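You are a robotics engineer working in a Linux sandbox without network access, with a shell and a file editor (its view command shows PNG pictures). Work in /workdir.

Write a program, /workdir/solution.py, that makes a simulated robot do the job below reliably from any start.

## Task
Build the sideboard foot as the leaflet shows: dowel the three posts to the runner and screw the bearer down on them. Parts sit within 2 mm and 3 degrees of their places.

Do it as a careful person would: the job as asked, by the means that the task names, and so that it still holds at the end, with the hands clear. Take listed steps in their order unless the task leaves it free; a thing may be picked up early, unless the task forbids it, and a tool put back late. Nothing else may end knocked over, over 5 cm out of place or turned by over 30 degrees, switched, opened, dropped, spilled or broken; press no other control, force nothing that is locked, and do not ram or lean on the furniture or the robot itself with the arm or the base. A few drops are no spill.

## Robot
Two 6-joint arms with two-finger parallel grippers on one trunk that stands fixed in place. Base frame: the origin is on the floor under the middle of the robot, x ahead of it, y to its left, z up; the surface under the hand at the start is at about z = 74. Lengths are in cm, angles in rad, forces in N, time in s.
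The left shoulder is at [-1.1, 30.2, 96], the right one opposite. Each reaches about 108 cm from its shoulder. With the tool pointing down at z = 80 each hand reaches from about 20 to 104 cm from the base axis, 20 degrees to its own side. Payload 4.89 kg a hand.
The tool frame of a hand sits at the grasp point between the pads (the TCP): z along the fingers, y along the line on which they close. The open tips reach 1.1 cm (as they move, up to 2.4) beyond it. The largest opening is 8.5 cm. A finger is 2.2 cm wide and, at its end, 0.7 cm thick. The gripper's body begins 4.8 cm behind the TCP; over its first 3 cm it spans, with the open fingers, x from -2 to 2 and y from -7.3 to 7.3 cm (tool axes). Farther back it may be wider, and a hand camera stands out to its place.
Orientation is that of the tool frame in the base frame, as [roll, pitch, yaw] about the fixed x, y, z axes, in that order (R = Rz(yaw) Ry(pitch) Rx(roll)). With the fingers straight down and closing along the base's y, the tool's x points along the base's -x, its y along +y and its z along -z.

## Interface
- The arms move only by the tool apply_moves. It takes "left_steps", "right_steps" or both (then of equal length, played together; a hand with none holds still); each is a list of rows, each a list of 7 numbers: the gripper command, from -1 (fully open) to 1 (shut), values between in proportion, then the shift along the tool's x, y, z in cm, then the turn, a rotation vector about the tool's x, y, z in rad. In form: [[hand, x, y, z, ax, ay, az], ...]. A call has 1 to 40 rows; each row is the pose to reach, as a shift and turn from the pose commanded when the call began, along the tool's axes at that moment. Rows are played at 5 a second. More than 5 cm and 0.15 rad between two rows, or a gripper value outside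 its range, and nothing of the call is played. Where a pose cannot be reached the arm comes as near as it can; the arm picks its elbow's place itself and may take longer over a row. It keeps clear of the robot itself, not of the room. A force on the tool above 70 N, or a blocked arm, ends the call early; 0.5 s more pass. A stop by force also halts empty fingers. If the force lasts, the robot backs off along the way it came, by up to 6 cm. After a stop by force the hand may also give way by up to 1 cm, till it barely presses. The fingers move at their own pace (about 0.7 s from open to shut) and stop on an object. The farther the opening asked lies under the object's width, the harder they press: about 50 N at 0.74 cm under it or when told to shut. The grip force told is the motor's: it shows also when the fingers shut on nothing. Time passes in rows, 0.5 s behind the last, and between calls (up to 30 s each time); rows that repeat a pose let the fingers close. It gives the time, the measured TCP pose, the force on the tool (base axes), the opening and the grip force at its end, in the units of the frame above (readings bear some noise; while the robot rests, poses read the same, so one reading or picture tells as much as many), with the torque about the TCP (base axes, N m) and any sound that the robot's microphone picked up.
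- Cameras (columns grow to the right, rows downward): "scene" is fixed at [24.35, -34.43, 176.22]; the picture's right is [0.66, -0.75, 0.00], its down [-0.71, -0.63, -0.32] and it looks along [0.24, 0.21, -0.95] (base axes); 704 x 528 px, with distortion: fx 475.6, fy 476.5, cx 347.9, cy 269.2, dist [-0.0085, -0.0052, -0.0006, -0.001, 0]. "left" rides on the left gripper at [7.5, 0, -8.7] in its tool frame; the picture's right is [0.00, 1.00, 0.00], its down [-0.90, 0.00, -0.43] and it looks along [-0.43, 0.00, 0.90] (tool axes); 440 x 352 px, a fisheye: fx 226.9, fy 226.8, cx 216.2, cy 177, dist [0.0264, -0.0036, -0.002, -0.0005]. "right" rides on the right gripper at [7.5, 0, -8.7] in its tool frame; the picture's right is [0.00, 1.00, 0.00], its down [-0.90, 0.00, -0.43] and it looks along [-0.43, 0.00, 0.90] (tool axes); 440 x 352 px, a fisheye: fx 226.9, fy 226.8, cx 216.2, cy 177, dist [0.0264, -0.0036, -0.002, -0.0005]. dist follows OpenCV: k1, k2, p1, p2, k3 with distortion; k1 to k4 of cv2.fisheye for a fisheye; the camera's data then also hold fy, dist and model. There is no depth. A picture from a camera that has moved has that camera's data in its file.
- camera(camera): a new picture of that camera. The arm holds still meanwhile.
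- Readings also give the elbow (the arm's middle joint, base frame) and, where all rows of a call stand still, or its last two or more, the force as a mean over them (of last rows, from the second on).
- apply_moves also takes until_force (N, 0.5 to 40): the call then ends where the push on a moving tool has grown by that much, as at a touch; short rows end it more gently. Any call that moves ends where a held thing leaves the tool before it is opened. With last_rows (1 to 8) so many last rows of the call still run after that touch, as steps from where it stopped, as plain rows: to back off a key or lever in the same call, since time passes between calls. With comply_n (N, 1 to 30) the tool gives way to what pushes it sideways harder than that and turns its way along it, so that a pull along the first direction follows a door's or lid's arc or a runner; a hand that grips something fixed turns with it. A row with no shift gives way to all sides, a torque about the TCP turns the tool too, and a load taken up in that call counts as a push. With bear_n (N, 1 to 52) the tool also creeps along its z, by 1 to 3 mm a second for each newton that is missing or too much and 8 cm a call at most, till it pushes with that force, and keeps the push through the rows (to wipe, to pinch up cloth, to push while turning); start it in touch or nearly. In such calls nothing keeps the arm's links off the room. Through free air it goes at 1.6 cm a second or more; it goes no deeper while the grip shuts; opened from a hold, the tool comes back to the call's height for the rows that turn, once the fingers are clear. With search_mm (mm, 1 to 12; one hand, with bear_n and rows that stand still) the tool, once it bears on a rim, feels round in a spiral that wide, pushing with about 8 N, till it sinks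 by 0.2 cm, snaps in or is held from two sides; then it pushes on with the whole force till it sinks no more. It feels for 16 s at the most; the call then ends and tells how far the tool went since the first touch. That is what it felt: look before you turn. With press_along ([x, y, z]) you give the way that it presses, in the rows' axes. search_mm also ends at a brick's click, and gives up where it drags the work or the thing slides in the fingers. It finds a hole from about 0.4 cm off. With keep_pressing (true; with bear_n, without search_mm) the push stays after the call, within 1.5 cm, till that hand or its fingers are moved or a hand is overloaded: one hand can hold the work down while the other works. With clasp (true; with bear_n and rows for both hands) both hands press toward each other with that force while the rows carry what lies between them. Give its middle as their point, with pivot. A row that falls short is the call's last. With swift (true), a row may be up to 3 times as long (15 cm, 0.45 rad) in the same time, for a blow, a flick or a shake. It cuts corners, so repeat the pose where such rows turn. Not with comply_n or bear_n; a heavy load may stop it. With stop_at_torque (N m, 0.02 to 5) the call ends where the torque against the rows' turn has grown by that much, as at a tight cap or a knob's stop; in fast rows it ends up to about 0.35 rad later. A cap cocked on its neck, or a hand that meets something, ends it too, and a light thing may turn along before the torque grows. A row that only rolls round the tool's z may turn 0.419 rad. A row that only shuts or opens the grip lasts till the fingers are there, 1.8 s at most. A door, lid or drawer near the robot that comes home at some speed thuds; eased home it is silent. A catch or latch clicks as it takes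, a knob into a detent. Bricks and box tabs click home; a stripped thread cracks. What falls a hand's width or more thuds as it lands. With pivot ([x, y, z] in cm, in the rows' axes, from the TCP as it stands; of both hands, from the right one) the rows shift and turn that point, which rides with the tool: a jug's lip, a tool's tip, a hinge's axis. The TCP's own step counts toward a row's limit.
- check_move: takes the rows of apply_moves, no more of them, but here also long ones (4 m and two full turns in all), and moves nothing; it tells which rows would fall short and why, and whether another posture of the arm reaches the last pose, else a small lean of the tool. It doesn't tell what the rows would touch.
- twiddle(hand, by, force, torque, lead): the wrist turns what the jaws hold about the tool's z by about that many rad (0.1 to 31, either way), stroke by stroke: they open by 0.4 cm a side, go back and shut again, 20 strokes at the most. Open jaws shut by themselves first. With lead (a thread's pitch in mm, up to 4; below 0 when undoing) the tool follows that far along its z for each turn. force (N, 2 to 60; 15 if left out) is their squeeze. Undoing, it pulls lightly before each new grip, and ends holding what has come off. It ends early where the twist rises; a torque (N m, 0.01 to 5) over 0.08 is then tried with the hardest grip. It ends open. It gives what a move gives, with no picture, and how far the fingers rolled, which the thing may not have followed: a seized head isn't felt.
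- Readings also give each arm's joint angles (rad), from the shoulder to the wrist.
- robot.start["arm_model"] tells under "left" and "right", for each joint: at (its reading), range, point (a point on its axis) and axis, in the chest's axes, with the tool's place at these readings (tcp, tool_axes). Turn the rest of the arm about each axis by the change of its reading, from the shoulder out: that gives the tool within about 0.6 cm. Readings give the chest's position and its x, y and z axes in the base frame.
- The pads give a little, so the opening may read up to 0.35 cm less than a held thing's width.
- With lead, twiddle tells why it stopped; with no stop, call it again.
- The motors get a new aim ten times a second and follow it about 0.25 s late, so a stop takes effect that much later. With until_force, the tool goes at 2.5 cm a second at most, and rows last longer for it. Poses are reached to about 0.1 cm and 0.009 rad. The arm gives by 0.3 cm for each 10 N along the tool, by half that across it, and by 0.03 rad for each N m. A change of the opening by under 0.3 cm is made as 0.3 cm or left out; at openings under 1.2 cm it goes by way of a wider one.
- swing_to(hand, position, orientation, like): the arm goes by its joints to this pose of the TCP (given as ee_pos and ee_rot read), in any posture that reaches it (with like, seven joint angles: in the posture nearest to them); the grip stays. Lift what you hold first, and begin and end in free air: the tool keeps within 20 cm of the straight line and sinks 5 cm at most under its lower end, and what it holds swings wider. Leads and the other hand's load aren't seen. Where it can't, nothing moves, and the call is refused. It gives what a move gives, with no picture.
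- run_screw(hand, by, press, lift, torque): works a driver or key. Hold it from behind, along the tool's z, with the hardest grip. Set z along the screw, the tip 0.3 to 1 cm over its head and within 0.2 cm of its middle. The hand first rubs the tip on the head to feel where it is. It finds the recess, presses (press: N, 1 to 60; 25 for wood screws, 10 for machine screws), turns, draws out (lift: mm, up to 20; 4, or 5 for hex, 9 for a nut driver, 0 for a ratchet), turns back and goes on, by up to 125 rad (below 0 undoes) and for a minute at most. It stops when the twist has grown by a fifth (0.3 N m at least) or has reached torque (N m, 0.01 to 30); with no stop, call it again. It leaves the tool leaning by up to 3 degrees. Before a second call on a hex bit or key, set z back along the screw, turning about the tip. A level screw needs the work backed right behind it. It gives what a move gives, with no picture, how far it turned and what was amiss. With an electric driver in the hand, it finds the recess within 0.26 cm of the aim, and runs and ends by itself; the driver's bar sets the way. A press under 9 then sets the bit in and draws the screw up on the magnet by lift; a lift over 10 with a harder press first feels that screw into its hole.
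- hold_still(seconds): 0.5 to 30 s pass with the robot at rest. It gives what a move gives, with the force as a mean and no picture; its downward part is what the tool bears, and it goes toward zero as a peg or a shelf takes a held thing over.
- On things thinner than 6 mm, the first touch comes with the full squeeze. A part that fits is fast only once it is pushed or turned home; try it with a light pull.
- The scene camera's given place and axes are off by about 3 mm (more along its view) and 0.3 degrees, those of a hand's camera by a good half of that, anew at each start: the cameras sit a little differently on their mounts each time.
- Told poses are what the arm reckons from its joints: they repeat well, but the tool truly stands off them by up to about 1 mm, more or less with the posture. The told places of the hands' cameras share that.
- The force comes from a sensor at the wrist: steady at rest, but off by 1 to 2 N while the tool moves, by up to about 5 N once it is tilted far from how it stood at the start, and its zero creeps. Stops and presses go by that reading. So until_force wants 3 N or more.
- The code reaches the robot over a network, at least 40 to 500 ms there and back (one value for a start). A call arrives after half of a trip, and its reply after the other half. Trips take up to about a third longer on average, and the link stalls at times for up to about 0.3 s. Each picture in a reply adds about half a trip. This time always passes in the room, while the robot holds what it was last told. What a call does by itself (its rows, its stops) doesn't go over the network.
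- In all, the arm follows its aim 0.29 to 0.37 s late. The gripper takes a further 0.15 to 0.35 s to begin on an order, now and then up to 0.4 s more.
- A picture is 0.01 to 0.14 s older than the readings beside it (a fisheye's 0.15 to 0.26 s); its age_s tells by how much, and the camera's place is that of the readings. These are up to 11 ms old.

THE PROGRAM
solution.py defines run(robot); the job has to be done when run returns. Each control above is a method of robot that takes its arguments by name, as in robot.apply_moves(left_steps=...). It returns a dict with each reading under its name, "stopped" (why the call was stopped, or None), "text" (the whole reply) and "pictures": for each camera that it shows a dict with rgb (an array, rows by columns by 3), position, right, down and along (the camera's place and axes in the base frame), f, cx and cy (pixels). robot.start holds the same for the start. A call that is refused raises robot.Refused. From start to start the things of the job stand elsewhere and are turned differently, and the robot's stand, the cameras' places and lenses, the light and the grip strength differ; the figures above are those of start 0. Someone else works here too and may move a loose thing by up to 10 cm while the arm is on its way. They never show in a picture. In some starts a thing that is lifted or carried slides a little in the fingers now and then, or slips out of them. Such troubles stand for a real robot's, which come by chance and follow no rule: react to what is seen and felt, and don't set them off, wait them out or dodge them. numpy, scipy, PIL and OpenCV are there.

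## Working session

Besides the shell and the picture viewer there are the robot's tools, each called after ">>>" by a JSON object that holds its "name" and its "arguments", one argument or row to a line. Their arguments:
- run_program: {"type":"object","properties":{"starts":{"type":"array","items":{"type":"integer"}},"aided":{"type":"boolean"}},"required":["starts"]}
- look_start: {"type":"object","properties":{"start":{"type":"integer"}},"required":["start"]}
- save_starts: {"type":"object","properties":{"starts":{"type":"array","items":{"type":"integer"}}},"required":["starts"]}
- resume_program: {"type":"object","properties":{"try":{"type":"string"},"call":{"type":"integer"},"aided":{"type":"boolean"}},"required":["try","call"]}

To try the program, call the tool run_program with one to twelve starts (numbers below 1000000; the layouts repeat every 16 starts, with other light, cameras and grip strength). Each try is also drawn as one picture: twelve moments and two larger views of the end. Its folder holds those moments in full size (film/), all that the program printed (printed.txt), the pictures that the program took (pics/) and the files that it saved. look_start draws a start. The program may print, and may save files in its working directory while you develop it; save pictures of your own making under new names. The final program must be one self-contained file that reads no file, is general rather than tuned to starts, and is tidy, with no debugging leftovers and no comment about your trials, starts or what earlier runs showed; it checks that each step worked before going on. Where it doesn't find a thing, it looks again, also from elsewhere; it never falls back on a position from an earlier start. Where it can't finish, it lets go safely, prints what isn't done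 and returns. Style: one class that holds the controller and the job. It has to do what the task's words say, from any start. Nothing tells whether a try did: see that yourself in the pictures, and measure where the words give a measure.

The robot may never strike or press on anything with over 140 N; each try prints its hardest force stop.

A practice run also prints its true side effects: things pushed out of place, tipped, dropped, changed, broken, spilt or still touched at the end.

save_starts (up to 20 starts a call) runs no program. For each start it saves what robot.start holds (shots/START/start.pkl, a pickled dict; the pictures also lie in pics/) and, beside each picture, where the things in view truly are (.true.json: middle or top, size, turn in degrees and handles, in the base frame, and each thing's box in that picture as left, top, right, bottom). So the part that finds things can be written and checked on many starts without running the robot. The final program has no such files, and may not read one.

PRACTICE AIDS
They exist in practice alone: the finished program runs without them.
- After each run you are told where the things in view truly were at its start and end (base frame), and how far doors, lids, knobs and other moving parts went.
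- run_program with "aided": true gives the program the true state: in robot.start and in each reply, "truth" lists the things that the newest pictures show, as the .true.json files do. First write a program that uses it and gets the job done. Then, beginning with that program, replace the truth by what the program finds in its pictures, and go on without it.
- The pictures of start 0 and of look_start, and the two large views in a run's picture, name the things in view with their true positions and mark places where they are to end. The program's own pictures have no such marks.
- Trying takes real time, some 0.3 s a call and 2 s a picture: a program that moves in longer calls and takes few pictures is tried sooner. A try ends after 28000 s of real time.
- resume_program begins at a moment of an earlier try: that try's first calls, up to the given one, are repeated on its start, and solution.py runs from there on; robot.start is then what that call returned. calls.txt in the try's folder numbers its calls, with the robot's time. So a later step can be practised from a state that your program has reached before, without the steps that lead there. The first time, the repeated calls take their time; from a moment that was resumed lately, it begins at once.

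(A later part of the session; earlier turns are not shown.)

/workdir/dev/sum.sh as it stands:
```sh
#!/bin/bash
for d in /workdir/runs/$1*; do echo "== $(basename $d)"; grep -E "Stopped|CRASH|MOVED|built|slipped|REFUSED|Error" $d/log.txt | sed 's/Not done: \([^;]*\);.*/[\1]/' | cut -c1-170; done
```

>>> {"name": "run_program", "arguments": {
  "starts": [150,151,152,153,154,155,156,157,158,159,160,161],
  "aided": true
}}

```text
start 150: the program ran to its end; ended at 1032 s after 367 calls; force stops 0; side effects: none; picture: runs/036_start150/film.png
truly, at the start (base frame, cm): foot runner middle [49.5, -1.3, 75.3], turned -87.0 degrees; wide post middle [30.9, 25.4, 77.0], turned -166.0 degrees; narrow post middle [41.7, 15.8, 77.0], turned 145.0 degrees; wide post middle [56.5, 22.8, 77.0], turned -152.0 degrees; foot bearer middle [29.8, -4.4, 74.9], turned -84.0 degrees; wooden dowel middle [36.8, -28.1, 77.8], turned -121.0 degrees; wooden dowel middle [35.2, -30.7, 77.8], turned -121.0 degrees; wood screw middle [33.7, -33.3, 76.6], turned -121.0 degrees; wooden dowel middle [32.1, -35.8, 77.8], turned -121.0 degrees; wood screw middle [39.4, -29.7, 76.6], turned -121.0 degrees; wooden dowel middle [37.8, -32.2, 77.8], turned -121.0 degrees; wooden dowel middle [36.3, -34.8, 77.8], turned -121.0 degrees; wood screw middle [34.7, -37.4, 76.6], turned -121.0 degrees; cross screwdriver middle [62.0, -35.3, 84.1], turned -81.0 degrees; electric cross screwdriver middle [60.5, -27.0, 89.9], turned -81.0 degrees; foot leaflet middle [76.5, 5.7, 87.3], turned -89.0 degrees
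truly, at the end (base frame, cm): foot runner middle [49.4, -1.3, 75.3], turned -87.0 degrees; wide post middle [50.1, -13.8, 79.6], turned -43.0 degrees; narrow post middle [49.4, -1.3, 79.6], turned -90.0 degrees; wide post middle [48.7, 11.1, 79.6], turned 120.0 degrees; foot bearer middle [49.4, -1.3, 83.5], turned -87.0 degrees; striped model door middle [47.2, 47.5, 79.5], turned -90.0 degrees; wide back panel middle [50.7, 47.5, 79.5], turned -90.0 degrees; striped model door middle [43.7, 47.5, 79.5], turned -90.0 degrees; narrow back panel middle [54.2, 47.5, 79.5], turned -90.0 degrees; narrow back panel middle [57.7, 47.5, 79.5], turned -90.0 degrees; wide back panel middle [61.2, 47.5, 79.5], turned -90.0 degrees; cross screwdriver middle [61.9, -35.3, 84.1], turned -81.0 degrees; panel holder middle [52.5, 47.5, 75.5], turned -90.0 degrees; electric cross screwdriver middle [60.8, -27.1, 89.9], turned -81.0 degrees; model drawer middle [50.0, 59.8, 75.9], turned -90.0 degrees; way bar (green end pushed in: it drives in; red: o middle [60.2, -27.2, 84.9], slid to 0.5 (shut -0.5, open 0.5)
truly, parts that move: way bar (green end pushed in: it drives in; red: o slides from -5 (shut) to 5 (open) mm: 5 at the start, 5 to 5 on the way, 5 at the end; electric cross screwdriver shaft turns from 0 (shut) to 360 (open) degrees: -0 at the start, -15580.4 to -0 on the way, -15580.4 at the end

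start 151: the program ran to its end; ended at 891 s after 373 calls; force stops 1, the hardest at 70 N; side effects: none; picture: runs/036_start151/film.png
truly, at the start (base frame, cm): foot runner middle [47.6, -8.2, 75.3], turned -75.0 degrees; wide post middle [34.4, 21.4, 77.0], turned -168.0 degrees; narrow post middle [43.9, 14.4, 77.0], turned 174.0 degrees; wide post middle [50.7, 24.5, 77.0], turned 170.0 degrees; foot bearer middle [33.5, -1.7, 74.9], turned -83.0 degrees; wooden dowel middle [32.5, -25.8, 77.8], turned -97.0 degrees; wooden dowel middle [32.2, -28.8, 77.8], turned -97.0 degrees; wood screw middle [31.9, -31.8, 76.6], turned -97.0 degrees; wooden dowel middle [31.5, -34.7, 77.8], turned -97.0 degrees; wood screw middle [35.5, -26.2, 76.6], turned -97.0 degrees; wooden dowel middle [35.2, -29.1, 77.8], turned -97.0 degrees; wooden dowel middle [34.8, -32.1, 77.8], turned -97.0 degrees; wood screw middle [34.5, -35.1, 76.6], turned -97.0 degrees; electric cross screwdriver middle [44.5, -34.6, 89.9], turned -73.0 degrees; cross screwdriver middle [47.1, -42.6, 84.1], turned -73.0 degrees; way bar (green end pushed in: it drives in; red: o middle [44.1, -34.8, 84.8], slid to 0.5 (shut -0.5, open 0.5)
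truly, at the end (base frame, cm): foot runner middle [47.3, -7.9, 75.3], turned -75.0 degrees; wide post middle [44.0, 4.2, 79.6], turned 170.0 degrees; narrow post middle [47.3, -7.9, 79.6], turned -101.0 degrees; wide post middle [50.5, -19.9, 79.6], turned 30.0 degrees; foot bearer middle [47.3, -7.9, 83.5], turned -75.0 degrees; cross screwdriver middle [47.0, -42.6, 84.1], turned -72.0 degrees; striped model door middle [47.2, 47.5, 79.5], turned -90.0 degrees; wide back panel middle [50.7, 47.5, 79.5], turned -90.0 degrees; electric cross screwdriver middle [44.5, -34.5, 89.9], turned -72.0 degrees; striped model door middle [43.7, 47.5, 79.5], turned -90.0 degrees; narrow back panel middle [54.2, 47.5, 79.5], turned -90.0 degrees; narrow back panel middle [57.7, 47.5, 79.5], turned -90.0 degrees; wide back panel middle [61.2, 47.5, 79.5], turned -90.0 degrees; panel holder middle [52.5, 47.5, 75.5], turned -90.0 degrees; way bar (green end pushed in: it drives in; red: o middle [44.0, -34.7, 84.9], slid to 0.5 (shut -0.5, open 0.5); model drawer middle [50.0, 59.8, 75.9], turned -90.0 degrees
truly, parts that move: way bar (green end pushed in: it drives in; red: o slides from -5 (shut) to 5 (open) mm: 5 at the start, 5 to 5 on the way, 5 at the end; electric cross screwdriver shaft turns from 0 (shut) to 360 (open) degrees: -0 at the start, -15147.3 to -0 on the way, -15147.3 at the end

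start 152: the program ran to its end; ended at 907 s after 358 calls; force stops 0; side effects: none; picture: runs/036_start152/film.png
truly, at the start (base frame, cm): foot runner middle [47.9, -4.4, 75.3], turned -89.0 degrees; wide post middle [32.7, 19.2, 77.0], turned -172.0 degrees; narrow post middle [47.1, 21.4, 77.0], turned 156.0 degrees; wide post middle [39.6, 17.6, 77.0], turned 169.0 degrees; foot bearer middle [31.6, -5.7, 74.9], turned -86.0 degrees; wooden dowel middle [37.3, -31.3, 77.8], turned -82.0 degrees; wooden dowel middle [37.7, -34.3, 77.8], turned -82.0 degrees; wood screw middle [38.1, -37.3, 76.6], turned -82.0 degrees; wooden dowel middle [38.5, -40.2, 77.8], turned -82.0 degrees; wood screw middle [40.3, -30.9, 76.6], turned -82.0 degrees; wooden dowel middle [40.7, -33.9, 77.8], turned -82.0 degrees; wooden dowel middle [41.1, -36.8, 77.8], turned -82.0 degrees; wood screw middle [41.5, -39.8, 76.6], turned -82.0 degrees; electric cross screwdriver middle [57.7, -19.9, 89.9], turned -76.0 degrees; way bar (green end pushed in: it drives in; red: o middle [57.3, -20.1, 84.8], slid to 0.5 (shut -0.5, open 0.5); foot leaflet middle [78.6, 1.4, 87.3], turned -84.0 degrees
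truly, at the end (base frame, cm): foot runner middle [47.9, -4.8, 75.3], turned -89.0 degrees; wide post middle [48.2, -17.3, 79.6], turned 38.0 degrees; narrow post middle [47.9, -4.8, 79.6], turned -170.0 degrees; wide post middle [47.6, 7.7, 79.6], turned -132.0 degrees; foot bearer middle [47.9, -4.8, 83.5], turned -89.0 degrees; wood screw middle [47.6, 7.8, 82.2], turned 146.0 degrees; striped model door middle [47.2, 47.5, 79.5], turned -90.0 degrees; wide back panel middle [50.7, 47.5, 79.5], turned -90.0 degrees; striped model door middle [43.7, 47.5, 79.5], turned -90.0 degrees; narrow back panel middle [54.2, 47.5, 79.5], turned -90.0 degrees; narrow back panel middle [57.7, 47.5, 79.5], turned -90.0 degrees; wide back panel middle [61.2, 47.5, 79.5], turned -90.0 degrees; panel holder middle [52.5, 47.5, 75.5], turned -90.0 degrees; cross screwdriver middle [59.9, -28.1, 84.1], turned -76.0 degrees; model drawer middle [50.0, 59.8, 75.9], turned -90.0 degrees; electric cross screwdriver middle [57.7, -20.1, 89.9], turned -76.0 degrees
truly, parts that move: way bar (green end pushed in: it drives in; red: o slides from -5 (shut) to 5 (open) mm: 5 at the start, 5 to 5 on the way, 5 at the end; electric cross screwdriver shaft turns from 0 (shut) to 360 (open) degrees: -0 at the start, -15809.1 to -0 on the way, -15809.1 at the end

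start 153: the program ran to its end; ended at 974 s after 364 calls; force stops 0; side effects: none; picture: runs/036_start153/film.png
truly, at the start (base frame, cm): foot runner middle [42.9, -5.2, 75.3], turned -90.0 degrees; wide post middle [40.7, 17.4, 77.0], turned 167.0 degrees; narrow post middle [33.6, 18.7, 77.0], turned 146.0 degrees; wide post middle [49.9, 27.1, 77.0], turned 173.0 degrees; foot bearer middle [31.5, -1.7, 74.9], turned -86.0 degrees; wooden dowel middle [35.3, -26.9, 77.8], turned -88.0 degrees; wooden dowel middle [35.4, -29.9, 77.8], turned -88.0 degrees; wood screw middle [35.5, -32.9, 76.6], turned -88.0 degrees; wooden dowel middle [35.5, -35.9, 77.8], turned -88.0 degrees; wood screw middle [38.3, -26.9, 76.6], turned -88.0 degrees; wooden dowel middle [38.4, -29.8, 77.8], turned -88.0 degrees; wooden dowel middle [38.5, -32.8, 77.8], turned -88.0 degrees; wood screw middle [38.6, -35.8, 76.6], turned -88.0 degrees; cross screwdriver middle [59.0, -39.1, 84.1], turned -75.0 degrees; electric cross screwdriver middle [56.8, -31.0, 89.9], turned -75.0 degrees; way bar (green end pushed in: it drives in; red: o middle [56.3, -31.2, 84.8], slid to 0.5 (shut -0.5, open 0.5)
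truly, at the end (base frame, cm): foot runner middle [43.0, -5.5, 75.3], turned -90.0 degrees; wide post middle [42.9, 7.0, 79.6], turned 139.0 degrees; narrow post middle [43.0, -5.5, 79.6], turned 132.0 degrees; wide post middle [43.1, -18.0, 79.6], turned 0.0 degrees; foot bearer middle [43.0, -5.5, 83.5], turned -90.0 degrees; striped model door middle [47.2, 47.5, 79.5], turned -90.0 degrees; wide back panel middle [50.7, 47.5, 79.5], turned -90.0 degrees; striped model door middle [43.7, 47.5, 79.5], turned -90.0 degrees; cross screwdriver middle [59.0, -39.1, 84.1], turned -75.0 degrees; narrow back panel middle [54.2, 47.5, 79.5], turned -90.0 degrees; electric cross screwdriver middle [56.7, -31.3, 89.9], turned -75.0 degrees; narrow back panel middle [57.7, 47.5, 79.5], turned -90.0 degrees; wide back panel middle [61.2, 47.5, 79.5], turned -90.0 degrees; panel holder middle [52.5, 47.5, 75.5], turned -90.0 degrees; way bar (green end pushed in: it drives in; red: o middle [56.3, -31.3, 84.8], slid to 0.5 (shut -0.5, open 0.5); model drawer middle [50.0, 59.8, 75.9], turned -90.0 degrees
truly, parts that move: way bar (green end pushed in: it drives in; red: o slides from -5 (shut) to 5 (open) mm: 5 at the start, 5 to 5 on the way, 5 at the end; electric cross screwdriver shaft turns from 0 (shut) to 360 (open) degrees: -0 at the start, -15033.7 to 0.4 on the way, -15033.7 at the end

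start 154: the program ran to its end; ended at 852 s after 350 calls; force stops 0; side effects: none; picture: runs/036_start154/film.png
truly, at the start (base frame, cm): foot runner middle [47.8, -1.4, 75.3], turned -91.0 degrees; wide post middle [36.8, 26.7, 77.0], turned 151.0 degrees; narrow post middle [50.4, 25.3, 77.0], turned 122.0 degrees; wide post middle [59.4, 12.4, 77.0], turned 148.0 degrees; foot bearer middle [33.4, 0.6, 74.9], turned -114.0 degrees; wooden dowel middle [37.2, -21.0, 77.8], turned -91.0 degrees; wooden dowel middle [37.2, -24.0, 77.8], turned -91.0 degrees; wood screw middle [37.2, -27.0, 76.6], turned -91.0 degrees; wooden dowel middle [37.1, -30.0, 77.8], turned -91.0 degrees; wood screw middle [40.2, -21.0, 76.6], turned -91.0 degrees; wooden dowel middle [40.2, -24.0, 77.8], turned -91.0 degrees; wooden dowel middle [40.1, -27.0, 77.8], turned -91.0 degrees; wood screw middle [40.2, -30.0, 76.6], turned -91.0 degrees; electric cross screwdriver middle [63.2, -27.4, 89.9], turned -95.0 degrees; cross screwdriver middle [62.6, -35.7, 84.1], turned -95.0 degrees; way bar (green end pushed in: it drives in; red: o middle [62.8, -27.3, 84.8], slid to 0.5 (shut -0.5, open 0.5)
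truly, at the end (base frame, cm): foot runner middle [47.9, -1.2, 75.3], turned -91.0 degrees; wide post middle [47.8, -13.7, 79.6], turned -31.0 degrees; narrow post middle [47.9, -1.2, 79.6], turned -22.0 degrees; wide post middle [48.0, 11.3, 79.6], turned 166.0 degrees; foot bearer middle [47.9, -1.2, 83.5], turned -91.0 degrees; striped model door middle [47.3, 47.5, 79.5], turned -90.0 degrees; wide back panel middle [50.8, 47.5, 79.5], turned -90.0 degrees; striped model door middle [43.8, 47.5, 79.5], turned -90.0 degrees; narrow back panel middle [54.3, 47.5, 79.5], turned -90.0 degrees; narrow back panel middle [57.8, 47.5, 79.5], turned -90.0 degrees; wide back panel middle [61.3, 47.5, 79.5], turned -90.0 degrees; cross screwdriver middle [62.4, -35.7, 84.1], turned -95.0 degrees; panel holder middle [52.5, 47.5, 75.5], turned -90.0 degrees; electric cross screwdriver middle [63.1, -27.4, 89.9], turned -95.0 degrees; model drawer middle [50.0, 59.8, 75.9], turned -90.0 degrees; way bar (green end pushed in: it drives in; red: o middle [62.7, -27.4, 84.8], slid to 0.5 (shut -0.5, open 0.5)
truly, parts that move: way bar (green end pushed in: it drives in; red: o slides from -5 (shut) to 5 (open) mm: 5 at the start, 5 to 5 on the way, 5 at the end; electric cross screwdriver shaft turns from 0 (shut) to 360 (open) degrees: -0 at the start, -15559.4 to 0.1 on the way, -15559.4 at the end

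start 155: the program ran to its end; ended at 960 s after 364 calls; force stops 2, the hardest at 70 N; side effects: none; picture: runs/036_start155/film.png
truly, at the start (base frame, cm): foot runner middle [43.6, -7.1, 75.3], turned -89.0 degrees; wide post middle [28.9, 25.5, 77.0], turned -156.0 degrees; narrow post middle [47.4, 24.4, 77.0], turned 137.0 degrees; wide post middle [54.8, 14.4, 77.0], turned 164.0 degrees; foot bearer middle [27.5, -6.0, 74.9], turned -90.0 degrees; wooden dowel middle [30.9, -33.4, 77.8], turned -63.0 degrees; wooden dowel middle [32.3, -36.1, 77.8], turned -63.0 degrees; wood screw middle [33.7, -38.8, 76.6], turned -63.0 degrees; wooden dowel middle [34.9, -41.5, 77.8], turned -63.0 degrees; wood screw middle [33.7, -32.1, 76.6], turned -63.0 degrees; wooden dowel middle [34.9, -34.8, 77.8], turned -63.0 degrees; wooden dowel middle [36.3, -37.4, 77.8], turned -63.0 degrees; foot leaflet middle [77.7, 4.8, 87.3], turned -78.0 degrees; cross screwdriver middle [57.7, -38.6, 84.1], turned -90.0 degrees; electric cross screwdriver middle [57.6, -30.2, 89.9], turned -90.0 degrees; way bar (green end pushed in: it drives in; red: o middle [57.1, -30.2, 84.8], slid to 0.5 (shut -0.5, open 0.5)
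truly, at the end (base frame, cm): foot runner middle [43.6, -7.0, 75.3], turned -91.0 degrees; wide post middle [43.5, -19.5, 79.6], turned 55.0 degrees; narrow post middle [43.6, -7.0, 79.6], turned 110.0 degrees; wide post middle [43.7, 5.5, 79.6], turned 107.0 degrees; foot bearer middle [43.6, -7.0, 83.5], turned -91.0 degrees; wood screw middle [43.7, 5.5, 82.2], turned -30.0 degrees; wood screw middle [43.6, -7.0, 82.2], turned -118.0 degrees; striped model door middle [47.2, 47.5, 79.5], turned -90.0 degrees; wide back panel middle [50.7, 47.5, 79.5], turned -90.0 degrees; striped model door middle [43.7, 47.5, 79.5], turned -90.0 degrees; cross screwdriver middle [57.6, -38.6, 84.1], turned -89.0 degrees; narrow back panel middle [54.2, 47.5, 79.5], turned -90.0 degrees; narrow back panel middle [57.7, 47.5, 79.5], turned -90.0 degrees; electric cross screwdriver middle [57.5, -30.4, 89.9], turned -89.0 degrees; wide back panel middle [61.2, 47.5, 79.5], turned -90.0 degrees; panel holder middle [52.5, 47.5, 75.5], turned -90.0 degrees
truly, parts that move: way bar (green end pushed in: it drives in; red: o slides from -5 (shut) to 5 (open) mm: 5 at the start, 5 to 5 on the way, 5 at the end; electric cross screwdriver shaft turns from 0 (shut) to 360 (open) degrees: -0 at the start, -14752.9 to -0 on the way, -14752.7 at the end

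start 156: the program ran to its end; ended at 1144 s after 414 calls; force stops 0; side effects: none; picture: runs/036_start156/film.png
truly, at the start (base frame, cm): foot runner middle [56.1, -17.6, 75.3], turned -100.0 degrees; wide post middle [46.5, 15.3, 77.0], turned -177.0 degrees; narrow post middle [54.4, 18.5, 77.0], turned 138.0 degrees; wide post middle [62.3, 11.7, 77.0], turned 175.0 degrees; foot bearer middle [41.4, -10.1, 74.9], turned -74.0 degrees; wooden dowel middle [44.9, -43.2, 77.8], turned -122.0 degrees; wooden dowel middle [43.3, -45.8, 77.8], turned -122.0 degrees; wood screw middle [41.7, -48.4, 76.6], turned -122.0 degrees; wooden dowel middle [40.1, -50.9, 77.8], turned -122.0 degrees; wood screw middle [47.4, -44.8, 76.6], turned -122.0 degrees; wooden dowel middle [45.8, -47.3, 77.8], turned -122.0 degrees; wooden dowel middle [44.2, -49.9, 77.8], turned -122.0 degrees; wood screw middle [42.7, -52.5, 76.6], turned -122.0 degrees; foot leaflet middle [82.4, -1.3, 87.3], turned -87.0 degrees; screw stand middle [43.8, -47.8, 75.9], turned -122.0 degrees; electric cross screwdriver middle [69.6, -38.4, 89.9], turned -85.0 degrees
truly, at the end (base frame, cm): foot runner middle [56.0, -17.7, 75.3], turned -100.0 degrees; wide post middle [53.9, -30.0, 79.6], turned -30.0 degrees; narrow post middle [56.0, -17.7, 79.6], turned 138.0 degrees; wide post middle [58.1, -5.4, 79.6], turned 119.0 degrees; foot bearer middle [56.0, -17.7, 83.5], turned -100.0 degrees; striped model door middle [53.7, 37.5, 79.5], turned -90.0 degrees; striped model door middle [57.2, 37.5, 79.5], turned -90.0 degrees; electric cross screwdriver middle [69.6, -38.1, 89.9], turned -85.0 degrees; wide back panel middle [60.7, 37.5, 79.5], turned -90.0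 degrees; cross screwdriver middle [70.5, -46.7, 84.1], turned -85.0 degrees; narrow back panel middle [64.2, 37.5, 79.5], turned -90.0 degrees; way bar (green end pushed in: it drives in; red: o middle [69.2, -38.3, 84.8], slid to 0.5 (shut -0.5, open 0.5); narrow back panel middle [67.7, 37.5, 79.5], turned -90.0 degrees; model drawer middle [60.0, 49.8, 75.9], turned -90.0 degrees; panel holder middle [62.5, 37.5, 75.5], turned -90.0 degrees; bottom board middle [47.0, 55.5, 74.6], turned 90.0 degrees
truly, parts that move: way bar (green end pushed in: it drives in; red: o slides from -5 (shut) to 5 (open) mm: 5 at the start, 5 to 5 on the way, 5 at the end; electric cross screwdriver shaft turns from 0 (shut) to 360 (open) degrees: -0 at the start, -15293.2 to -0 on the way, -15293.2 at the end

start 157: the program ran to its end; ended at 846 s after 367 calls; force stops 1, the hardest at 70 N; side effects: none; picture: runs/036_start157/film.png
truly, at the start (base frame, cm): foot runner middle [54.6, -14.4, 75.3], turned -72.0 degrees; wide post middle [40.3, 16.0, 77.0], turned 179.0 degrees; narrow post middle [47.9, 14.4, 77.0], turned 131.0 degrees; wide post middle [70.2, 13.4, 77.0], turned 154.0 degrees; foot bearer middle [38.9, -9.7, 74.9], turned -80.0 degrees; wooden dowel middle [32.7, -36.3, 77.8], turned -94.0 degrees; wooden dowel middle [32.5, -39.3, 77.8], turned -94.0 degrees; wood screw middle [32.3, -42.3, 76.6], turned -94.0 degrees; wooden dowel middle [32.0, -45.2, 77.8], turned -94.0 degrees; wood screw middle [35.7, -36.5, 76.6], turned -94.0 degrees; wooden dowel middle [35.4, -39.4, 77.8], turned -94.0 degrees; wooden dowel middle [35.2, -42.4, 77.8], turned -94.0 degrees; wood screw middle [35.1, -45.4, 76.6], turned -94.0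 degrees; electric cross screwdriver middle [55.7, -42.8, 89.9], turned -65.0 degrees; cross screwdriver middle [59.3, -50.4, 84.1], turned -65.0 degrees; way bar (green end pushed in: it drives in; red: o middle [55.3, -43.0, 84.8], slid to 0.5 (shut -0.5, open 0.5)
truly, at the end (base frame, cm): foot runner middle [54.5, -14.0, 75.3], turned -72.0 degrees; wide post middle [50.6, -2.1, 79.6], turned 169.0 degrees; narrow post middle [54.5, -14.0, 79.6], turned 38.0 degrees; wide post middle [58.3, -25.9, 79.6], turned -70.0 degrees; foot bearer middle [54.5, -14.0, 83.5], turned -72.0 degrees; electric cross screwdriver middle [55.6, -42.6, 89.9], turned -65.0 degrees; cross screwdriver middle [59.3, -50.4, 84.1], turned -65.0 degrees; way bar (green end pushed in: it drives in; red: o middle [55.2, -42.9, 84.8], slid to 0.5 (shut -0.5, open 0.5); striped model door middle [48.7, 37.5, 79.5], turned -90.0 degrees; striped model door middle [52.2, 37.5, 79.5], turned -90.0 degrees; wide back panel middle [55.7, 37.5, 79.5], turned -90.0 degrees; narrow back panel middle [59.2, 37.5, 79.5], turned -90.0 degrees; narrow back panel middle [62.7, 37.5, 79.5], turned -90.0 degrees; panel holder middle [57.5, 37.5, 75.5], turned -90.0 degrees; model drawer middle [55.0, 49.8, 75.9], turned -90.0 degrees; wide back panel middle [66.2, 37.5, 79.5], turned -90.0 degrees
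truly, parts that move: way bar (green end pushed in: it drives in; red: o slides from -5 (shut) to 5 (open) mm: 5 at the start, 5 to 5 on the way, 5 at the end; electric cross screwdriver shaft turns from 0 (shut) to 360 (open) degrees: -0 at the start, -14618.1 to -0 on the way, -14618.1 at the end

start 158: the program ran to its end; ended at 1031 s after 356 calls; force stops 0; side effects: none; picture: runs/036_start158/film.png
truly, at the start (base frame, cm): foot runner middle [44.9, -7.3, 75.3], turned -87.0 degrees; wide post middle [33.3, 26.1, 77.0], turned 147.0 degrees; narrow post middle [42.2, 17.1, 77.0], turned 136.0 degrees; wide post middle [57.2, 16.0, 77.0], turned 142.0 degrees; foot bearer middle [35.0, -11.4, 74.9], turned -93.0 degrees; wooden dowel middle [28.8, -34.3, 77.8], turned -67.0 degrees; wooden dowel middle [30.0, -37.1, 77.8], turned -67.0 degrees; wood screw middle [31.2, -39.8, 76.6], turned -67.0 degrees; wooden dowel middle [32.4, -42.6, 77.8], turned -67.0 degrees; wood screw middle [31.6, -33.1, 76.6], turned -67.0 degrees; wooden dowel middle [32.7, -35.9, 77.8], turned -67.0 degrees; wooden dowel middle [33.9, -38.6, 77.8], turned -67.0 degrees; wood screw middle [35.2, -41.4, 76.6], turned -67.0 degrees; cross screwdriver middle [55.8, -43.0, 84.1], turned -104.0 degrees; electric cross screwdriver middle [57.7, -34.9, 89.9], turned -104.0 degrees; way bar (green end pushed in: it drives in; red: o middle [57.3, -34.8, 84.8], slid to 0.5 (shut -0.5, open 0.5)
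truly, at the end (base frame, cm): foot runner middle [44.7, -7.1, 75.3], turned -87.0 degrees; wide post middle [45.4, -19.6, 79.6], turned 23.0 degrees; narrow post middle [44.7, -7.1, 79.6], turned 122.0 degrees; wide post middle [44.0, 5.3, 79.6], turned 127.0 degrees; foot bearer middle [44.7, -7.2, 83.5], turned -87.0 degrees; cross screwdriver middle [55.8, -43.0, 84.1], turned -104.0 degrees; electric cross screwdriver middle [57.6, -34.8, 89.9], turned -103.0 degrees; striped model door middle [47.2, 47.5, 79.5], turned -90.0 degrees; wide back panel middle [50.7, 47.5, 79.5], turned -90.0 degrees; striped model door middle [43.7, 47.5, 79.5], turned -90.0 degrees; narrow back panel middle [54.2, 47.5, 79.5], turned -90.0 degrees; narrow back panel middle [57.7, 47.5, 79.5], turned -90.0 degrees; wide back panel middle [61.2, 47.5, 79.5], turned -90.0 degrees; way bar (green end pushed in: it drives in; red: o middle [57.2, -34.7, 84.8], slid to 0.5 (shut -0.5, open 0.5); panel holder middle [52.5, 47.5, 75.5], turned -90.0 degrees; tool block middle [56.8, -39.0, 77.5], turned -104.0 degrees
truly, parts that move: way bar (green end pushed in: it drives in; red: o slides from -5 (shut) to 5 (open) mm: 5 at the start, 5 to 5 on the way, 5 at the end; electric cross screwdriver shaft turns from 0 (shut) to 360 (open) degrees: -0 at the start, -16584.5 to -0 on the way, -16584.5 at the end

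start 159: the simulator could not run this start; take another

start 160: the program ran to its end; ended at 912 s after 361 calls; force stops 0; side effects: none; picture: runs/036_start160/film.png
truly, at the start (base frame, cm): foot runner middle [54.1, -9.4, 75.3], turned -82.0 degrees; wide post middle [39.3, 14.7, 77.0], turned -159.0 degrees; narrow post middle [60.5, 13.6, 77.0], turned 122.0 degrees; wide post middle [70.4, 13.9, 77.0], turned -167.0 degrees; foot bearer middle [40.1, -17.4, 74.9], turned -81.0 degrees; wooden dowel middle [45.6, -37.5, 77.8], turned -99.0 degrees; wooden dowel middle [45.2, -40.4, 77.8], turned -99.0 degrees; wood screw middle [44.7, -43.4, 76.6], turned -99.0 degrees; wooden dowel middle [44.1, -46.3, 77.8], turned -99.0 degrees; wood screw middle [48.6, -38.0, 76.6], turned -99.0 degrees; wooden dowel middle [48.1, -40.9, 77.8], turned -99.0 degrees; wooden dowel middle [47.6, -43.9, 77.8], turned -99.0 degrees; wood screw middle [47.2, -46.8, 76.6], turned -99.0 degrees; electric cross screwdriver middle [70.0, -26.8, 89.9], turned -115.0 degrees; screw stand middle [46.4, -42.1, 75.9], turned -99.0 degrees; cross screwdriver middle [66.6, -34.5, 84.1], turned -115.0 degrees
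truly, at the end (base frame, cm): foot runner middle [54.0, -9.3, 75.3], turned -81.0 degrees; wide post middle [52.1, 3.0, 79.6], turned 164.0 degrees; narrow post middle [54.0, -9.3, 79.6], turned -162.0 degrees; wide post middle [55.8, -21.7, 79.6], turned -30.0 degrees; foot bearer middle [54.0, -9.3, 83.5], turned -81.0 degrees; striped model door middle [53.7, 42.5, 79.5], turned -90.0 degrees; striped model door middle [57.2, 42.5, 79.5], turned -90.0 degrees; wide back panel middle [60.7, 42.5, 79.5], turned -90.0 degrees; narrow back panel middle [64.2, 42.5, 79.5], turned -90.0 degrees; cross screwdriver middle [66.4, -34.5, 84.1], turned -115.0 degrees; narrow back panel middle [67.7, 42.5, 79.5], turned -90.0 degrees; panel holder middle [62.5, 42.5, 75.5], turned -90.0 degrees; wide back panel middle [71.2, 42.5, 79.5], turned -90.0 degrees; model drawer middle [60.0, 54.8, 75.9], turned -90.0 degrees; screw stand middle [46.4, -42.2, 75.9], turned -100.0 degrees; electric cross screwdriver middle [70.2, -27.2, 89.9], turned -115.0 degrees
truly, parts that move: way bar (green end pushed in: it drives in; red: o slides from -5 (shut) to 5 (open) mm: 5 at the start, 5 to 5 on the way, 5 at the end; electric cross screwdriver shaft turns from 0 (shut) to 360 (open) degrees: -0 at the start, -15412.3 to 0.1 on the way, -15412.2 at the end

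start 161: the program ran to its end; ended at 906 s after 345 calls; force stops 0; side effects: none; picture: runs/036_start161/film.png
truly, at the start (base frame, cm): foot runner middle [52.6, -7.9, 75.3], turned -74.0 degrees; wide post middle [51.7, 26.5, 77.0], turned 177.0 degrees; narrow post middle [38.1, 18.8, 77.0], turned 166.0 degrees; wide post middle [59.7, 20.8, 77.0], turned -172.0 degrees; foot bearer middle [39.7, -5.2, 74.9], turned -93.0 degrees; wooden dowel middle [34.3, -30.1, 77.8], turned -97.0 degrees; wooden dowel middle [33.9, -33.1, 77.8], turned -97.0 degrees; wood screw middle [33.6, -36.1, 76.6], turned -97.0 degrees; wooden dowel middle [33.2, -39.0, 77.8], turned -97.0 degrees; wood screw middle [37.3, -30.5, 76.6], turned -97.0 degrees; wooden dowel middle [36.9, -33.4, 77.8], turned -97.0 degrees; wooden dowel middle [36.5, -36.4, 77.8], turned -97.0 degrees; wood screw middle [36.2, -39.4, 76.6], turned -97.0 degrees; electric cross screwdriver middle [58.3, -37.5, 89.9], turned -127.0 degrees; cross screwdriver middle [53.3, -44.2, 84.1], turned -127.0 degrees; way bar (green end pushed in: it drives in; red: o middle [57.9, -37.2, 84.8], slid to 0.5 (shut -0.5, open 0.5)
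truly, at the end (base frame, cm): foot runner middle [52.2, -7.8, 75.3], turned -74.0 degrees; wide post middle [55.7, -19.8, 79.6], turned -42.0 degrees; narrow post middle [52.2, -7.8, 79.6], turned 152.0 degrees; wide post middle [48.8, 4.2, 79.6], turned 147.0 degrees; foot bearer middle [52.2, -7.8, 83.5], turned -74.0 degrees; cross screwdriver middle [53.2, -44.1, 84.1], turned -127.0 degrees; electric cross screwdriver middle [58.1, -37.6, 89.9], turned -127.0 degrees; striped model door middle [48.7, 42.5, 79.5], turned -90.0 degrees; striped model door middle [52.2, 42.5, 79.5], turned -90.0 degrees; wide back panel middle [55.7, 42.5, 79.5], turned -90.0 degrees; narrow back panel middle [59.2, 42.5, 79.5], turned -90.0 degrees; way bar (green end pushed in: it drives in; red: o middle [57.8, -37.3, 84.8], slid to 0.5 (shut -0.5, open 0.5); narrow back panel middle [62.7, 42.5, 79.5], turned -90.0 degrees; panel holder middle [57.5, 42.5, 75.5], turned -90.0 degrees; wide back panel middle [66.2, 42.5, 79.5], turned -90.0 degrees; model drawer middle [55.0, 54.8, 75.9], turned -90.0 degrees
truly, parts that move: way bar (green end pushed in: it drives in; red: o slides from -5 (shut) to 5 (open) mm: 5 at the start, 5 to 5 on the way, 5 at the end; electric cross screwdriver shaft turns from 0 (shut) to 360 (open) degrees: -0 at the start, -14951.4 to 0.5 on the way, -14951.4 at the end
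```

```bash
cd /workdir; bash dev/sum.sh 036
```

```text
== 036_start150
The foot is built.
== 036_start151
Stopped: the narrow post does not stand square. Not done: check the foot.
== 036_start152
The foot is built.
== 036_start153
The foot is built.
== 036_start154
The foot is built.
== 036_start155
The foot is built.
== 036_start156
The wide post has slipped out of the fingers.
The foot is built.
== 036_start157
The foot is built.
== 036_start158
The foot is built.
== 036_start160
The foot is built.
== 036_start161
The foot is built.
```

```bash
cd /workdir; sed -n '/^STEP 12/,$p' runs/036_start151/log.txt | cut -c1-200; sed -n '/^STEP 5/,/^STEP 6/p' runs/036_start151/log.txt | cut -c1-200
```

```text
STEP 12 drive the middle screw
#324 t752 r travel<watch<watch_slot<take_screw [ 39.73 -35.07 109.06] F [-0.1 -0.9 -2.6] w 4.22 g 56 
#325 pic r watch<watch_slot<take_screw<set_middle_screw TIP true [-0.3 -0.  19. ] model [-0.24  0.   18.86]
   fit stand q1.00 n[56 40] m0 d [-0.04 -0.    0.  ] [0.  0.  0.1] err [] fit_thing<best<watch<watch_slo
   fit stand q1.00 n[56 40] m0 d [-0.04 -0.    0.  ] [0.  0.  0.1] err [] fit_thing<best<watch<watch_slo
#326 t753 r take_screw<set_middle_screw<persist<persist [ 34.81 -35.08 103.72] F [ 0.1 -0.6 -2.1] w 4.22 g 57 
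#327 t755 r bring_bit<take_screw<set_middle_screw<persis [ 34.55 -34.95  99.45] F [ 0.2 -1.2 -2.3] w 4.22 g 57 
#328 t757 r lower<bring_bit<take_screw<set_middle_screw [ 34.61 -34.94  98.24] F [ 0.1 -1.3 -2.1] w 4.22 g 57 
#329 t789 r run_driver<take_screw<set_middle_screw<persi [ 34.94 -35.09  99.57] rot [179.92  -1.6  179.81] F [-0.1 -0.7 -3.4] w 4.22 g 57 
#330 t791 r take_screw<set_middle_screw<persist [ 34.93 -35.08 102.57] F [ 0.4 -0.7 -3.3] w 4.22 g 57 
#331 t792 r take_screw<set_middle_screw<persist [ 34.91 -35.07 105.55] F [ 0.  -0.5 -3.4] w 4.22 g 57 
#332 t794 r travel<watch<watch_slot<take_screw [ 39.62 -34.98 109.06] F [-0.4 -0.6 -2.4] w 4.22 g 57 
#333 pic r watch<watch_slot<take_screw<set_middle_screw TIP true [-0.4  -0.05 19.  ] model [-0.23  0.   18.92]
   fit stand q1.00 n[56 40] m0 d [0.02 0.01 0.  ] [0. 0. 0.] err [] fit_thing<best<watch<watch_slo
   fit stand q1.00 n[56 40] m0 d [0.02 0.01 0.  ] [0. 0. 0.] err [] fit_thing<best<watch<watch_slo
#334 t796 r travel<set_middle_screw<persist<persist [ 33.69 -30.39 113.97] F [ 0.5 -1.  -3.2] w 4.22 g 57 
#335 t800 l travel<watch<set_middle_screw [49.18 -7.52 95.96] F [-0.6  0.5  0.1] w 6.51 g 0 
#336 pic l watch<set_middle_screw<persist<persist 
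   fit runner q0.92 n[116  58] m0 d [-0.14  0.05  0.  ] [0. 0. 0.] err [-0.04  0.19  0.  ] fit_thing<best<watch<set_middl
   fit runner q0.92 n[115  58] m0 d [-0.14  0.05  0.  ] [0. 0. 0.] err [-0.04  0.19  0.  ] fit_thing<best<watch<set_middl
#337 t803 l set_middle_screw<persist<persist [40.96 -9.6  85.96] F [-1.6 -1.  -2.1] w 6.51 g 0 
#339 t805 l set_middle_screw<persist<persist [41.49 -9.46 82.35] F [-2.  -2.  -2.6] w 6.51 g 0 
#340 t807 l set_middle_screw<persist<persist [45.31 -8.41 79.35] F [-2.4 -2.6 -3.4] w 6.51 g 0 
#341 t810 l jaws<set_middle_screw<persist<persist [45.3  -8.46 79.36] F [-2.6 -3.7 -3.3] w 4.0 g 57 
#342 t812 r travel<watch<drive_screw<set_middle_screw [ 51.2   -7.91 112.39] F [-0.2 -0.8 -2. ] w 4.22 g 57 
#343 pic r watch<drive_screw<set_middle_screw<persist TIP true [-0.27  0.08 18.93] model [-0.21  0.   18.94]
   fit runner q1.00 n[84 48] m0 d [-0.06  0.    0.  ] [ 0.   0.  -0.1] err [-0.05  0.05  0.  ] fit_thing<best<watch<drive_scr
   fit runner q1.00 n[84 48] m0 d [-0.06  0.    0.  ] [ 0.   0.  -0.1] err [-0.05  0.05  0.  ] fit_thing<best<watch<drive_scr
#344 t814 r bring_bit<drive_screw<set_middle_screw<persi [ 47.2   -7.86 109.17] F [ 0.1 -1.1 -2.5] w 4.22 g 56 
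#345 t816 r lower<bring_bit<drive_screw<set_middle_screw [ 47.23  -7.86 107.98] F [ 0.  -0.8 -2.6] w 4.22 g 57 
#346 t846 r run_driver<drive_screw<set_middle_screw<pers [ 47.32  -7.93 103.35] rot [-179.98   -1.15 -178.09] F [-0.3 -1.2 -2.5] w 4.22 g 57 the twist has grown
      | heard: click
#347 pic r drive_screw<set_middle_screw<persist<persist TIP true [-0.31  0.04 18.99] model [-0.23  0.   18.89]
#348 t848 r rise<drive_screw<set_middle_screw<persist [ 47.3   -7.93 109.25] F [ 0.2 -1.  -2.7] w 4.22 g 57 
#349 t849 r travel<drive_screw<set_middle_screw [ 51.22  -7.95 112.25] F [ 0.  -1.1 -2.8] w 4.22 g 57 
#350 pic r drive_screw<set_middle_screw<persist<persist TIP true [-0.25  0.02 18.99] model [-0.23  0.   18.91]
#351 t851 l jaws<set_middle_screw<persist<persist [45.33 -8.34 79.33] F [-1.9 -2.2 -3.2] w 6.47 g 0 
#352 t853 l set_middle_screw<persist<persist [41.45 -9.31 82.37] F [-1.5 -2.  -3.8] w 6.47 g 0 
#353 t854 l set_middle_screw<persist<persist [40.94 -9.45 85.98] F [-1.6 -0.9 -2.6] w 6.47 g 0 
STATE 13 call 353
STEP 13 put the driver back
#354 t859 r travel<watch<return_driver [ 43.63 -31.92 109.32] F [ 0.2 -0.5 -2.6] w 4.22 g 56 
#355 pic r watch<return_driver<persist<persist TIP true [-0.35  0.   18.96] model [-0.23  0.   18.91]
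   fit tool block q1.00 n[38 24] m0 d [-0.18 -0.06  0.  ] [ 0.   0.  -0.2] err [] fit_thing<best<watch<return_dr
   fit tool block q1.00 n[38 23] m0 d [-0.18 -0.06  0.  ] [ 0.   0.  -0.2] err [] fit_thing<best<watch<return_dr
#356 t861 r bring_bit<return_driver<persist<persist [ 44.46 -34.58 101.55] F [-0.5 -0.6 -1.8] w 4.22 g 57 
#357 t863 r lower<bring_bit<return_driver<persist [ 44.45 -34.61 100.39] F [ 0.2 -1.  -2. ] w 4.22 g 57 
#358 t868 r lower<return_driver<persist<persist [ 44.48 -34.6   93.77] F [ 0.  -2.1 -1.9] w 4.22 g 57 
#359 t869 r lower<return_driver<persist<persist [ 44.48 -34.6   93.62] F [ 0.1 -2.6 -0.9] w 4.22 g 57 TOUCH
#360 t871 r jaws<let_go<return_driver<persist<persist [ 44.47 -34.6   93.62] F [-0.3 -0.9  1.2] w 7.03 g 0 
#361 t873 r return_driver<persist<persist [ 44.44 -34.61 100.64] F [-0.1 -0.9  0.2] w 7.03 g 0 
STATE 14 call 361
STEP 14 check the foot
#362 t878 r travel<park<check_foot<persist [ 51.85 -52.19 109.92] F [-0.5 -1.   0.9] w 7.03 g 0 
#363 t880 l check_foot<persist<persist [ 42.45 -12.25  85.91] F [-0.5 -0.6 -1.6] w 6.47 g 0 
#364 pic l check_foot<persist<persist<finish 
#365 t882 l check_foot<persist<persist [40.93 -6.26 85.93] F [-1.8 -1.1 -1.8] w 6.47 g 0 
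#366 pic l check_foot<persist<persist<finish 
#367 t885 l check_foot<persist<persist [40.93 -9.42 85.98] F [-1.4 -0.9 -2. ] w 6.47 g 0 
#368 pic l check_foot<persist<persist<finish 
#369 t886 l check_foot<persist<persist [40.95 -9.46 95.92] F [-0.5  0.3  0.2] w 6.47 g 0 
   fit runner q0.90 n[451 617] m0 d [-0.02  0.16  0.  ] [0.  0.  0.4] err [0.09 0.11 0.  ] fit_thing<check_foot<persist<p
   fit wide post q0.96 n[ 54 163] m0 d [0.04 0.07 0.  ] [0.  0.  0.1] err [0.24 0.03 0.  ] fit_thing<check_foot<persist<p
   fit narrow post q0.84 n[ 39 142] m0 d [0.07 0.01 0.  ] [ 0.   0.  -3.2] err [0.12 0.05 0.  ] fit_thing<check_foot<persist<p
Stopped: the narrow post does not stand square. Not done: check the foot.
#370 t891 l travel<park<clear_hands<finish [ 48.11  42.07 105.86] F [-0.5  0.6 -0.3] w 6.47 g 0 
#371 pic l finish 
#372 pic r finish 
#373 pic s finish 
STEP 5 set the middle post
#140 t245 r travel<park<hand_for<take_post<set_post [ 51.92 -52.02 109.9 ] F [-0.3 -1.1  0.5] w 0.0 g 45 
#142 t249 l travel<watch<take_post<set_post [43.91 14.4  85.75] F [-0.1  0.9 -0.3] w 5.99 g 0 
#143 pic l watch<take_post<set_post<persist 
   fit narrow post q1.00 n[39 68] m1 d [0.05 0.01 0.  ] [0.  0.  0.1] err [ 0.02 -0.01  0.  ] fit_thing<best<watch<take_post
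   fit narrow post q1.00 n[39 68] m1 d [0.05 0.01 0.  ] [0.  0.  0.1] err [ 0.02 -0.01  0.  ] fit_thing<best<watch<take_post
#144 t251 l travel<close_on<take_post<set_post [43.98 14.34 83.24] F [ 0.1 -0.1  0.1] w 5.99 g 0 
#145 t254 l lower<close_on<take_post<set_post [43.98 14.34 77.74] F [ 0.  -0.2  0.3] w 5.99 g 0 
#146 t255 l settle<close_on<take_post<set_post [43.97 14.45 77.71] F [ 0.  -0.1  0.1] w 5.99 g 0 
#147 t256 l settle<close_on<take_post<set_post [43.97 14.44 77.71] F [-0.2 -0.3  0. ] w 5.99 g 0 
#148 t258 l jaws<close_on<take_post<set_post<persist [43.92 14.36 77.72] F [-0.2 -0.1 -0.3] w 4.0 g 59 
#149 t260 l take_post<set_post<persist [43.91 14.37 80.74] F [-0.1  0.4 -0.9] w 4.0 g 59 
#150 t263 l travel<watch<insert_post<set_post [51.52 -7.11 87.02] F [-0.6  0.2  0. ] w 4.0 g 59 
#151 pic l watch<insert_post<set_post<persist INHAND narrow post [0.02 0.01 0.72] tilt 90 model [ 0.  -0.   0.7]
   fit runner q0.92 n[131 141] m2 d [-0.04 -0.02  0.  ] [0. 0. 0.] err [ 0.04 -0.01  0.  ] fit_thing<best<watch<insert_po
   fit runner q0.92 n[131 141] m2 d [-0.04 -0.02  0.  ] [0. 0. 0.] err [ 0.04 -0.01  0.  ] fit_thing<best<watch<insert_po
#152 pic l measure_load<insert_post<set_post<persist<persist INHAND narrow post [0.02 0.01 0.72] tilt 90 model [ 0.  -0.   0.7]
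   fit narrow post q0.94 n[33 18] m1 d [-0.01  0.06 -0.09] [ 0.7 -0.  -0. ] err [ 0.08  0.02 -0.07] measure_load<insert_post<set_p
#153 t265 l insert_post<set_post<persist<persist [47.35 -8.15 82.12] F [-0.5  0.4 -0.7] w 4.0 g 59 
#154 t266 l settle<insert_post<set_post<persist [47.35 -8.14 82.12] F [-0.3  0.5 -0.9] w 4.0 g 59 
#155 t268 l settle<insert_post<set_post<persist [47.45 -8.12 82.11] F [-0.1  0.7 -0.7] w 4.0 g 59 
#156 t271 l lower<insert_post<set_post<persist [47.44 -8.11 80.9 ] F [-4.1  3.9 15.5] w 4.0 g 59 
#157 pic l measure_load<insert_post<set_post<persist<persist INHAND narrow post [0.03 0.02 0.8 ] tilt 90 model [-0.06  0.01  0.79]
   fit narrow post q0.94 n[33 18] m1 d [-0.01  0.01 -0.04] [ 0.2 -0.  -0. ] err [ 0.09  0.03 -0.03] measure_load<insert_post<set_p
#158 t274 l jaws<let_go<insert_post<set_post<persist [47.42 -8.12 80.89] F [-0.3  0.5 -0.2] w 5.99 g 0 
#159 t276 l rise<insert_post<set_post<persist [47.38 -8.1  87.  ] F [-0.3  0.6 -0.8] w 5.99 g 0 
#160 t278 l jaws<press<set_post<persist [47.38 -8.11 87.02] F [-0.2  0.6 -1. ] w 0.0 g 43 
#161 t280 l lower<press<set_post [47.42 -8.11 85.63] F [-0.7  0.4  1.3] w 0.0 g 49 TOUCH
#162 t282 l press<set_post [47.43 -8.13 85.16] F [-6.   5.1 26.9] w 0.0 g 49 
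#163 t283 l press<set_post [47.41 -8.14 85.07] F [-8.8  8.4 42.6] w 0.0 g 49 
#164 t284 l press<set_post [47.41 -8.14 85.07] F [-9.3  9.  47. ] w 0.0 g 49 
#165 t286 l rise<press<set_post [47.4  -8.12 88.76] F [ 0.1  0.9 -0.6] w 0.0 g 43 
STATE 6 call 165
STEP 6 set a dowel for the right post
```

```bash
cd /workdir; for d in runs/036*; do echo == $d; sed -n '/^STEP 14/,$p' $d/log.txt | grep "fit " | cut -c1-110; done
```

```text
== runs/036_start150
   fit runner q0.95 n[451 608] m0 d [-0.18  0.2   0.  ] [0.  0.  0.5] err [0.15 0.09 0.  ] fit_thing<check_foo
   fit wide post q0.96 n[ 54 161] m0 d [-0.04  0.06  0.  ] [ 0.   0.  -0.3] err [ 0.17  0.21 -0.  ] fit_thing<
   fit wide post q0.99 n[ 54 159] m0 d [0.07 0.1  0.  ] [0.  0.  0.5] err [ 0.29  0.05 -0.  ] fit_thing<check_
   fit narrow post q0.98 n[ 39 144] m0 d [0.03 0.03 0.  ] [ 0.   0.  -1.3] err [ 0.18  0.06 -0.  ] fit_thing<c
== runs/036_start151
   fit runner q0.90 n[451 617] m0 d [-0.02  0.16  0.  ] [0.  0.  0.4] err [0.09 0.11 0.  ] fit_thing<check_foo
   fit wide post q0.96 n[ 54 163] m0 d [0.04 0.07 0.  ] [0.  0.  0.1] err [0.24 0.03 0.  ] fit_thing<check_foo
   fit narrow post q0.84 n[ 39 142] m0 d [0.07 0.01 0.  ] [ 0.   0.  -3.2] err [0.12 0.05 0.  ] fit_thing<chec
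== runs/036_start152
   fit runner q0.90 n[452 624] m0 d [-0.09 -0.01  0.  ] [0.  0.  0.4] err [0.07 0.04 0.  ] fit_thing<check_foo
   fit narrow post q0.90 n[ 39 144] m0 d [-0.   -0.01  0.  ] [0.  0.  0.2] err [0.06 0.04 0.  ] fit_thing<chec
   fit wide post q0.94 n[ 54 162] m0 d [-0.05  0.08  0.  ] [ 0.   0.  -0.3] err [0.09 0.09 0.  ] fit_thing<che
   fit wide post q0.94 n[ 54 163] m0 d [0.08 0.09 0.  ] [0.  0.  0.3] err [ 0.23 -0.03  0.  ] fit_thing<check_
== runs/036_start153
   fit runner q0.95 n[467 624] m0 d [-0.06 -0.08  0.  ] [0. 0. 0.] err [-0.02 -0.03  0.  ] fit_thing<check_foo
   fit wide post q0.98 n[ 54 162] m0 d [0.04 0.03 0.  ] [0.  0.  0.2] err [-0.02 -0.07  0.  ] fit_thing<check_
   fit narrow post q0.97 n[ 39 139] m0 d [0.02 0.02 0.  ] [ 0.   0.  -0.6] err [ 0.   -0.05  0.  ] fit_thing<c
   fit wide post q0.92 n[ 54 162] m0 d [-0.05  0.06  0.  ] [ 0.   0.  -0.1] err [0.08 0.01 0.  ] fit_thing<che
== runs/036_start154
   fit runner q0.93 n[449 613] m0 d [-0.02  0.09  0.  ] [ 0.   0.  -0.1] err [0.07 0.07 0.  ] fit_thing<check_
   fit wide post q0.97 n[ 54 160] m0 d [-0.06  0.07  0.  ] [ 0.   0.  -0.1] err [ 0.18  0.13 -0.  ] fit_thing<
   fit narrow post q0.98 n[ 39 140] m0 d [0.02 0.04 0.  ] [ 0.   0.  -0.2] err [ 0.12  0.05 -0.  ] fit_thing<c
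   fit wide post q0.97 n[ 54 161] m0 d [0.07 0.07 0.  ] [0.  0.  0.2] err [ 0.1  -0.01 -0.  ] fit_thing<check_
== runs/036_start155
   fit runner q0.95 n[450 608] m0 d [0.06 0.09 0.  ] [ 0.   0.  -0.1] err [ 0.01 -0.03  0.  ] fit_thing<check_
   fit narrow post q0.98 n[ 39 146] m0 d [0.01 0.05 0.  ] [ 0.   0.  -0.4] err [ 0.06 -0.04  0.  ] fit_thing<c
   fit wide post q0.96 n[ 54 162] m0 d [-0.07  0.1   0.  ] [ 0.   0.  -0.4] err [0.08 0.04 0.  ] fit_thing<che
   fit wide post q0.98 n[ 54 162] m0 d [0.05 0.06 0.  ] [0.  0.  0.1] err [ 0.1  -0.08  0.  ] fit_thing<check_
== runs/036_start156
   fit runner q0.95 n[455 622] m0 d [-0.09  0.01  0.  ] [0.  0.  0.6] err [0.02 0.05 0.  ] fit_thing<check_foo
   fit wide post q0.95 n[ 54 160] m0 d [-0.05  0.07  0.  ] [ 0.   0.  -0.3] err [0.02 0.12 0.  ] fit_thing<che
   fit wide post q0.96 n[ 54 161] m0 d [0.04 0.07 0.  ] [0.  0.  0.4] err [ 0.16 -0.03  0.  ] fit_thing<check_
   fit narrow post q0.93 n[ 39 140] m0 d [0.01 0.03 0.  ] [ 0.  0. -1.] err [0.05 0.03 0.  ] fit_thing<check_f
== runs/036_start157
   fit runner q0.94 n[454 625] m0 d [0.19 0.34 0.  ] [0.  0.  0.5] err [0.05 0.11 0.  ] fit_thing<check_foot<p
   fit wide post q0.98 n[ 54 162] m0 d [0.05 0.06 0.  ] [ 0.  0. -0.] err [0.14 0.08 0.  ] fit_thing<check_foo
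   fit narrow post q0.91 n[ 39 144] m0 d [0.02 0.04 0.  ] [ 0.   0.  -0.4] err [0.09 0.1  0.  ] fit_thing<chec
   fit wide post q0.94 n[ 54 162] m0 d [-0.05  0.09  0.  ] [ 0.   0.  -0.6] err [0.21 0.18 0.  ] fit_thing<che
== runs/036_start158
   fit runner q0.96 n[458 634] m0 d [ 0.12 -0.11  0.  ] [ 0.   0.  -0.3] err [-0.01 -0.04  0.  ] fit_thing<che
   fit wide post q0.97 n[ 54 161] m0 d [-0.04  0.08  0.  ] [ 0.   0.  -0.4] err [ 0.1   0.09 -0.  ] fit_thing<
   fit narrow post q0.98 n[ 39 140] m0 d [0.01 0.04 0.  ] [ 0.   0.  -0.5] err [ 0.03 -0.06 -0.  ] fit_thing<c
   fit wide post q0.98 n[ 54 162] m0 d [0.04 0.04 0.  ] [0.  0.  0.3] err [-0.   -0.06 -0.  ] fit_thing<check_
== runs/036_start160
   fit runner q0.94 n[450 604] m0 d [-0.02  0.14  0.  ] [0.  0.  0.3] err [ 0.02 -0.01  0.  ] fit_thing<check_
   fit wide post q0.93 n[ 54 161] m0 d [-0.03  0.07  0.  ] [ 0.   0.  -0.6] err [0.1  0.09 0.  ] fit_thing<che
   fit wide post q0.94 n[ 54 163] m0 d [0.04 0.07 0.  ] [0.  0.  0.3] err [0.19 0.   0.  ] fit_thing<check_foo
   fit narrow post q0.95 n[ 39 142] m0 d [0.01 0.   0.  ] [ 0.  0. -1.] err [ 0.03 -0.02  0.  ] fit_thing<chec
== runs/036_start161
   fit runner q0.96 n[451 626] m0 d [0.05 0.08 0.  ] [0.  0.  0.4] err [-0.06  0.02  0.  ] fit_thing<check_foo
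   fit wide post q0.97 n[ 54 161] m0 d [-0.05  0.06  0.  ] [ 0.   0.  -0.5] err [-0.07  0.09  0.  ] fit_thing<
   fit wide post q0.98 n[ 54 163] m0 d [0.05 0.05 0.  ] [0.  0.  0.1] err [-0.05 -0.02  0.  ] fit_thing<check_
   fit narrow post q0.99 n[ 39 142] m0 d [0.03 0.03 0.  ] [ 0.   0.  -1.4] err [-0.03 -0.    0.  ] fit_thing<c
```

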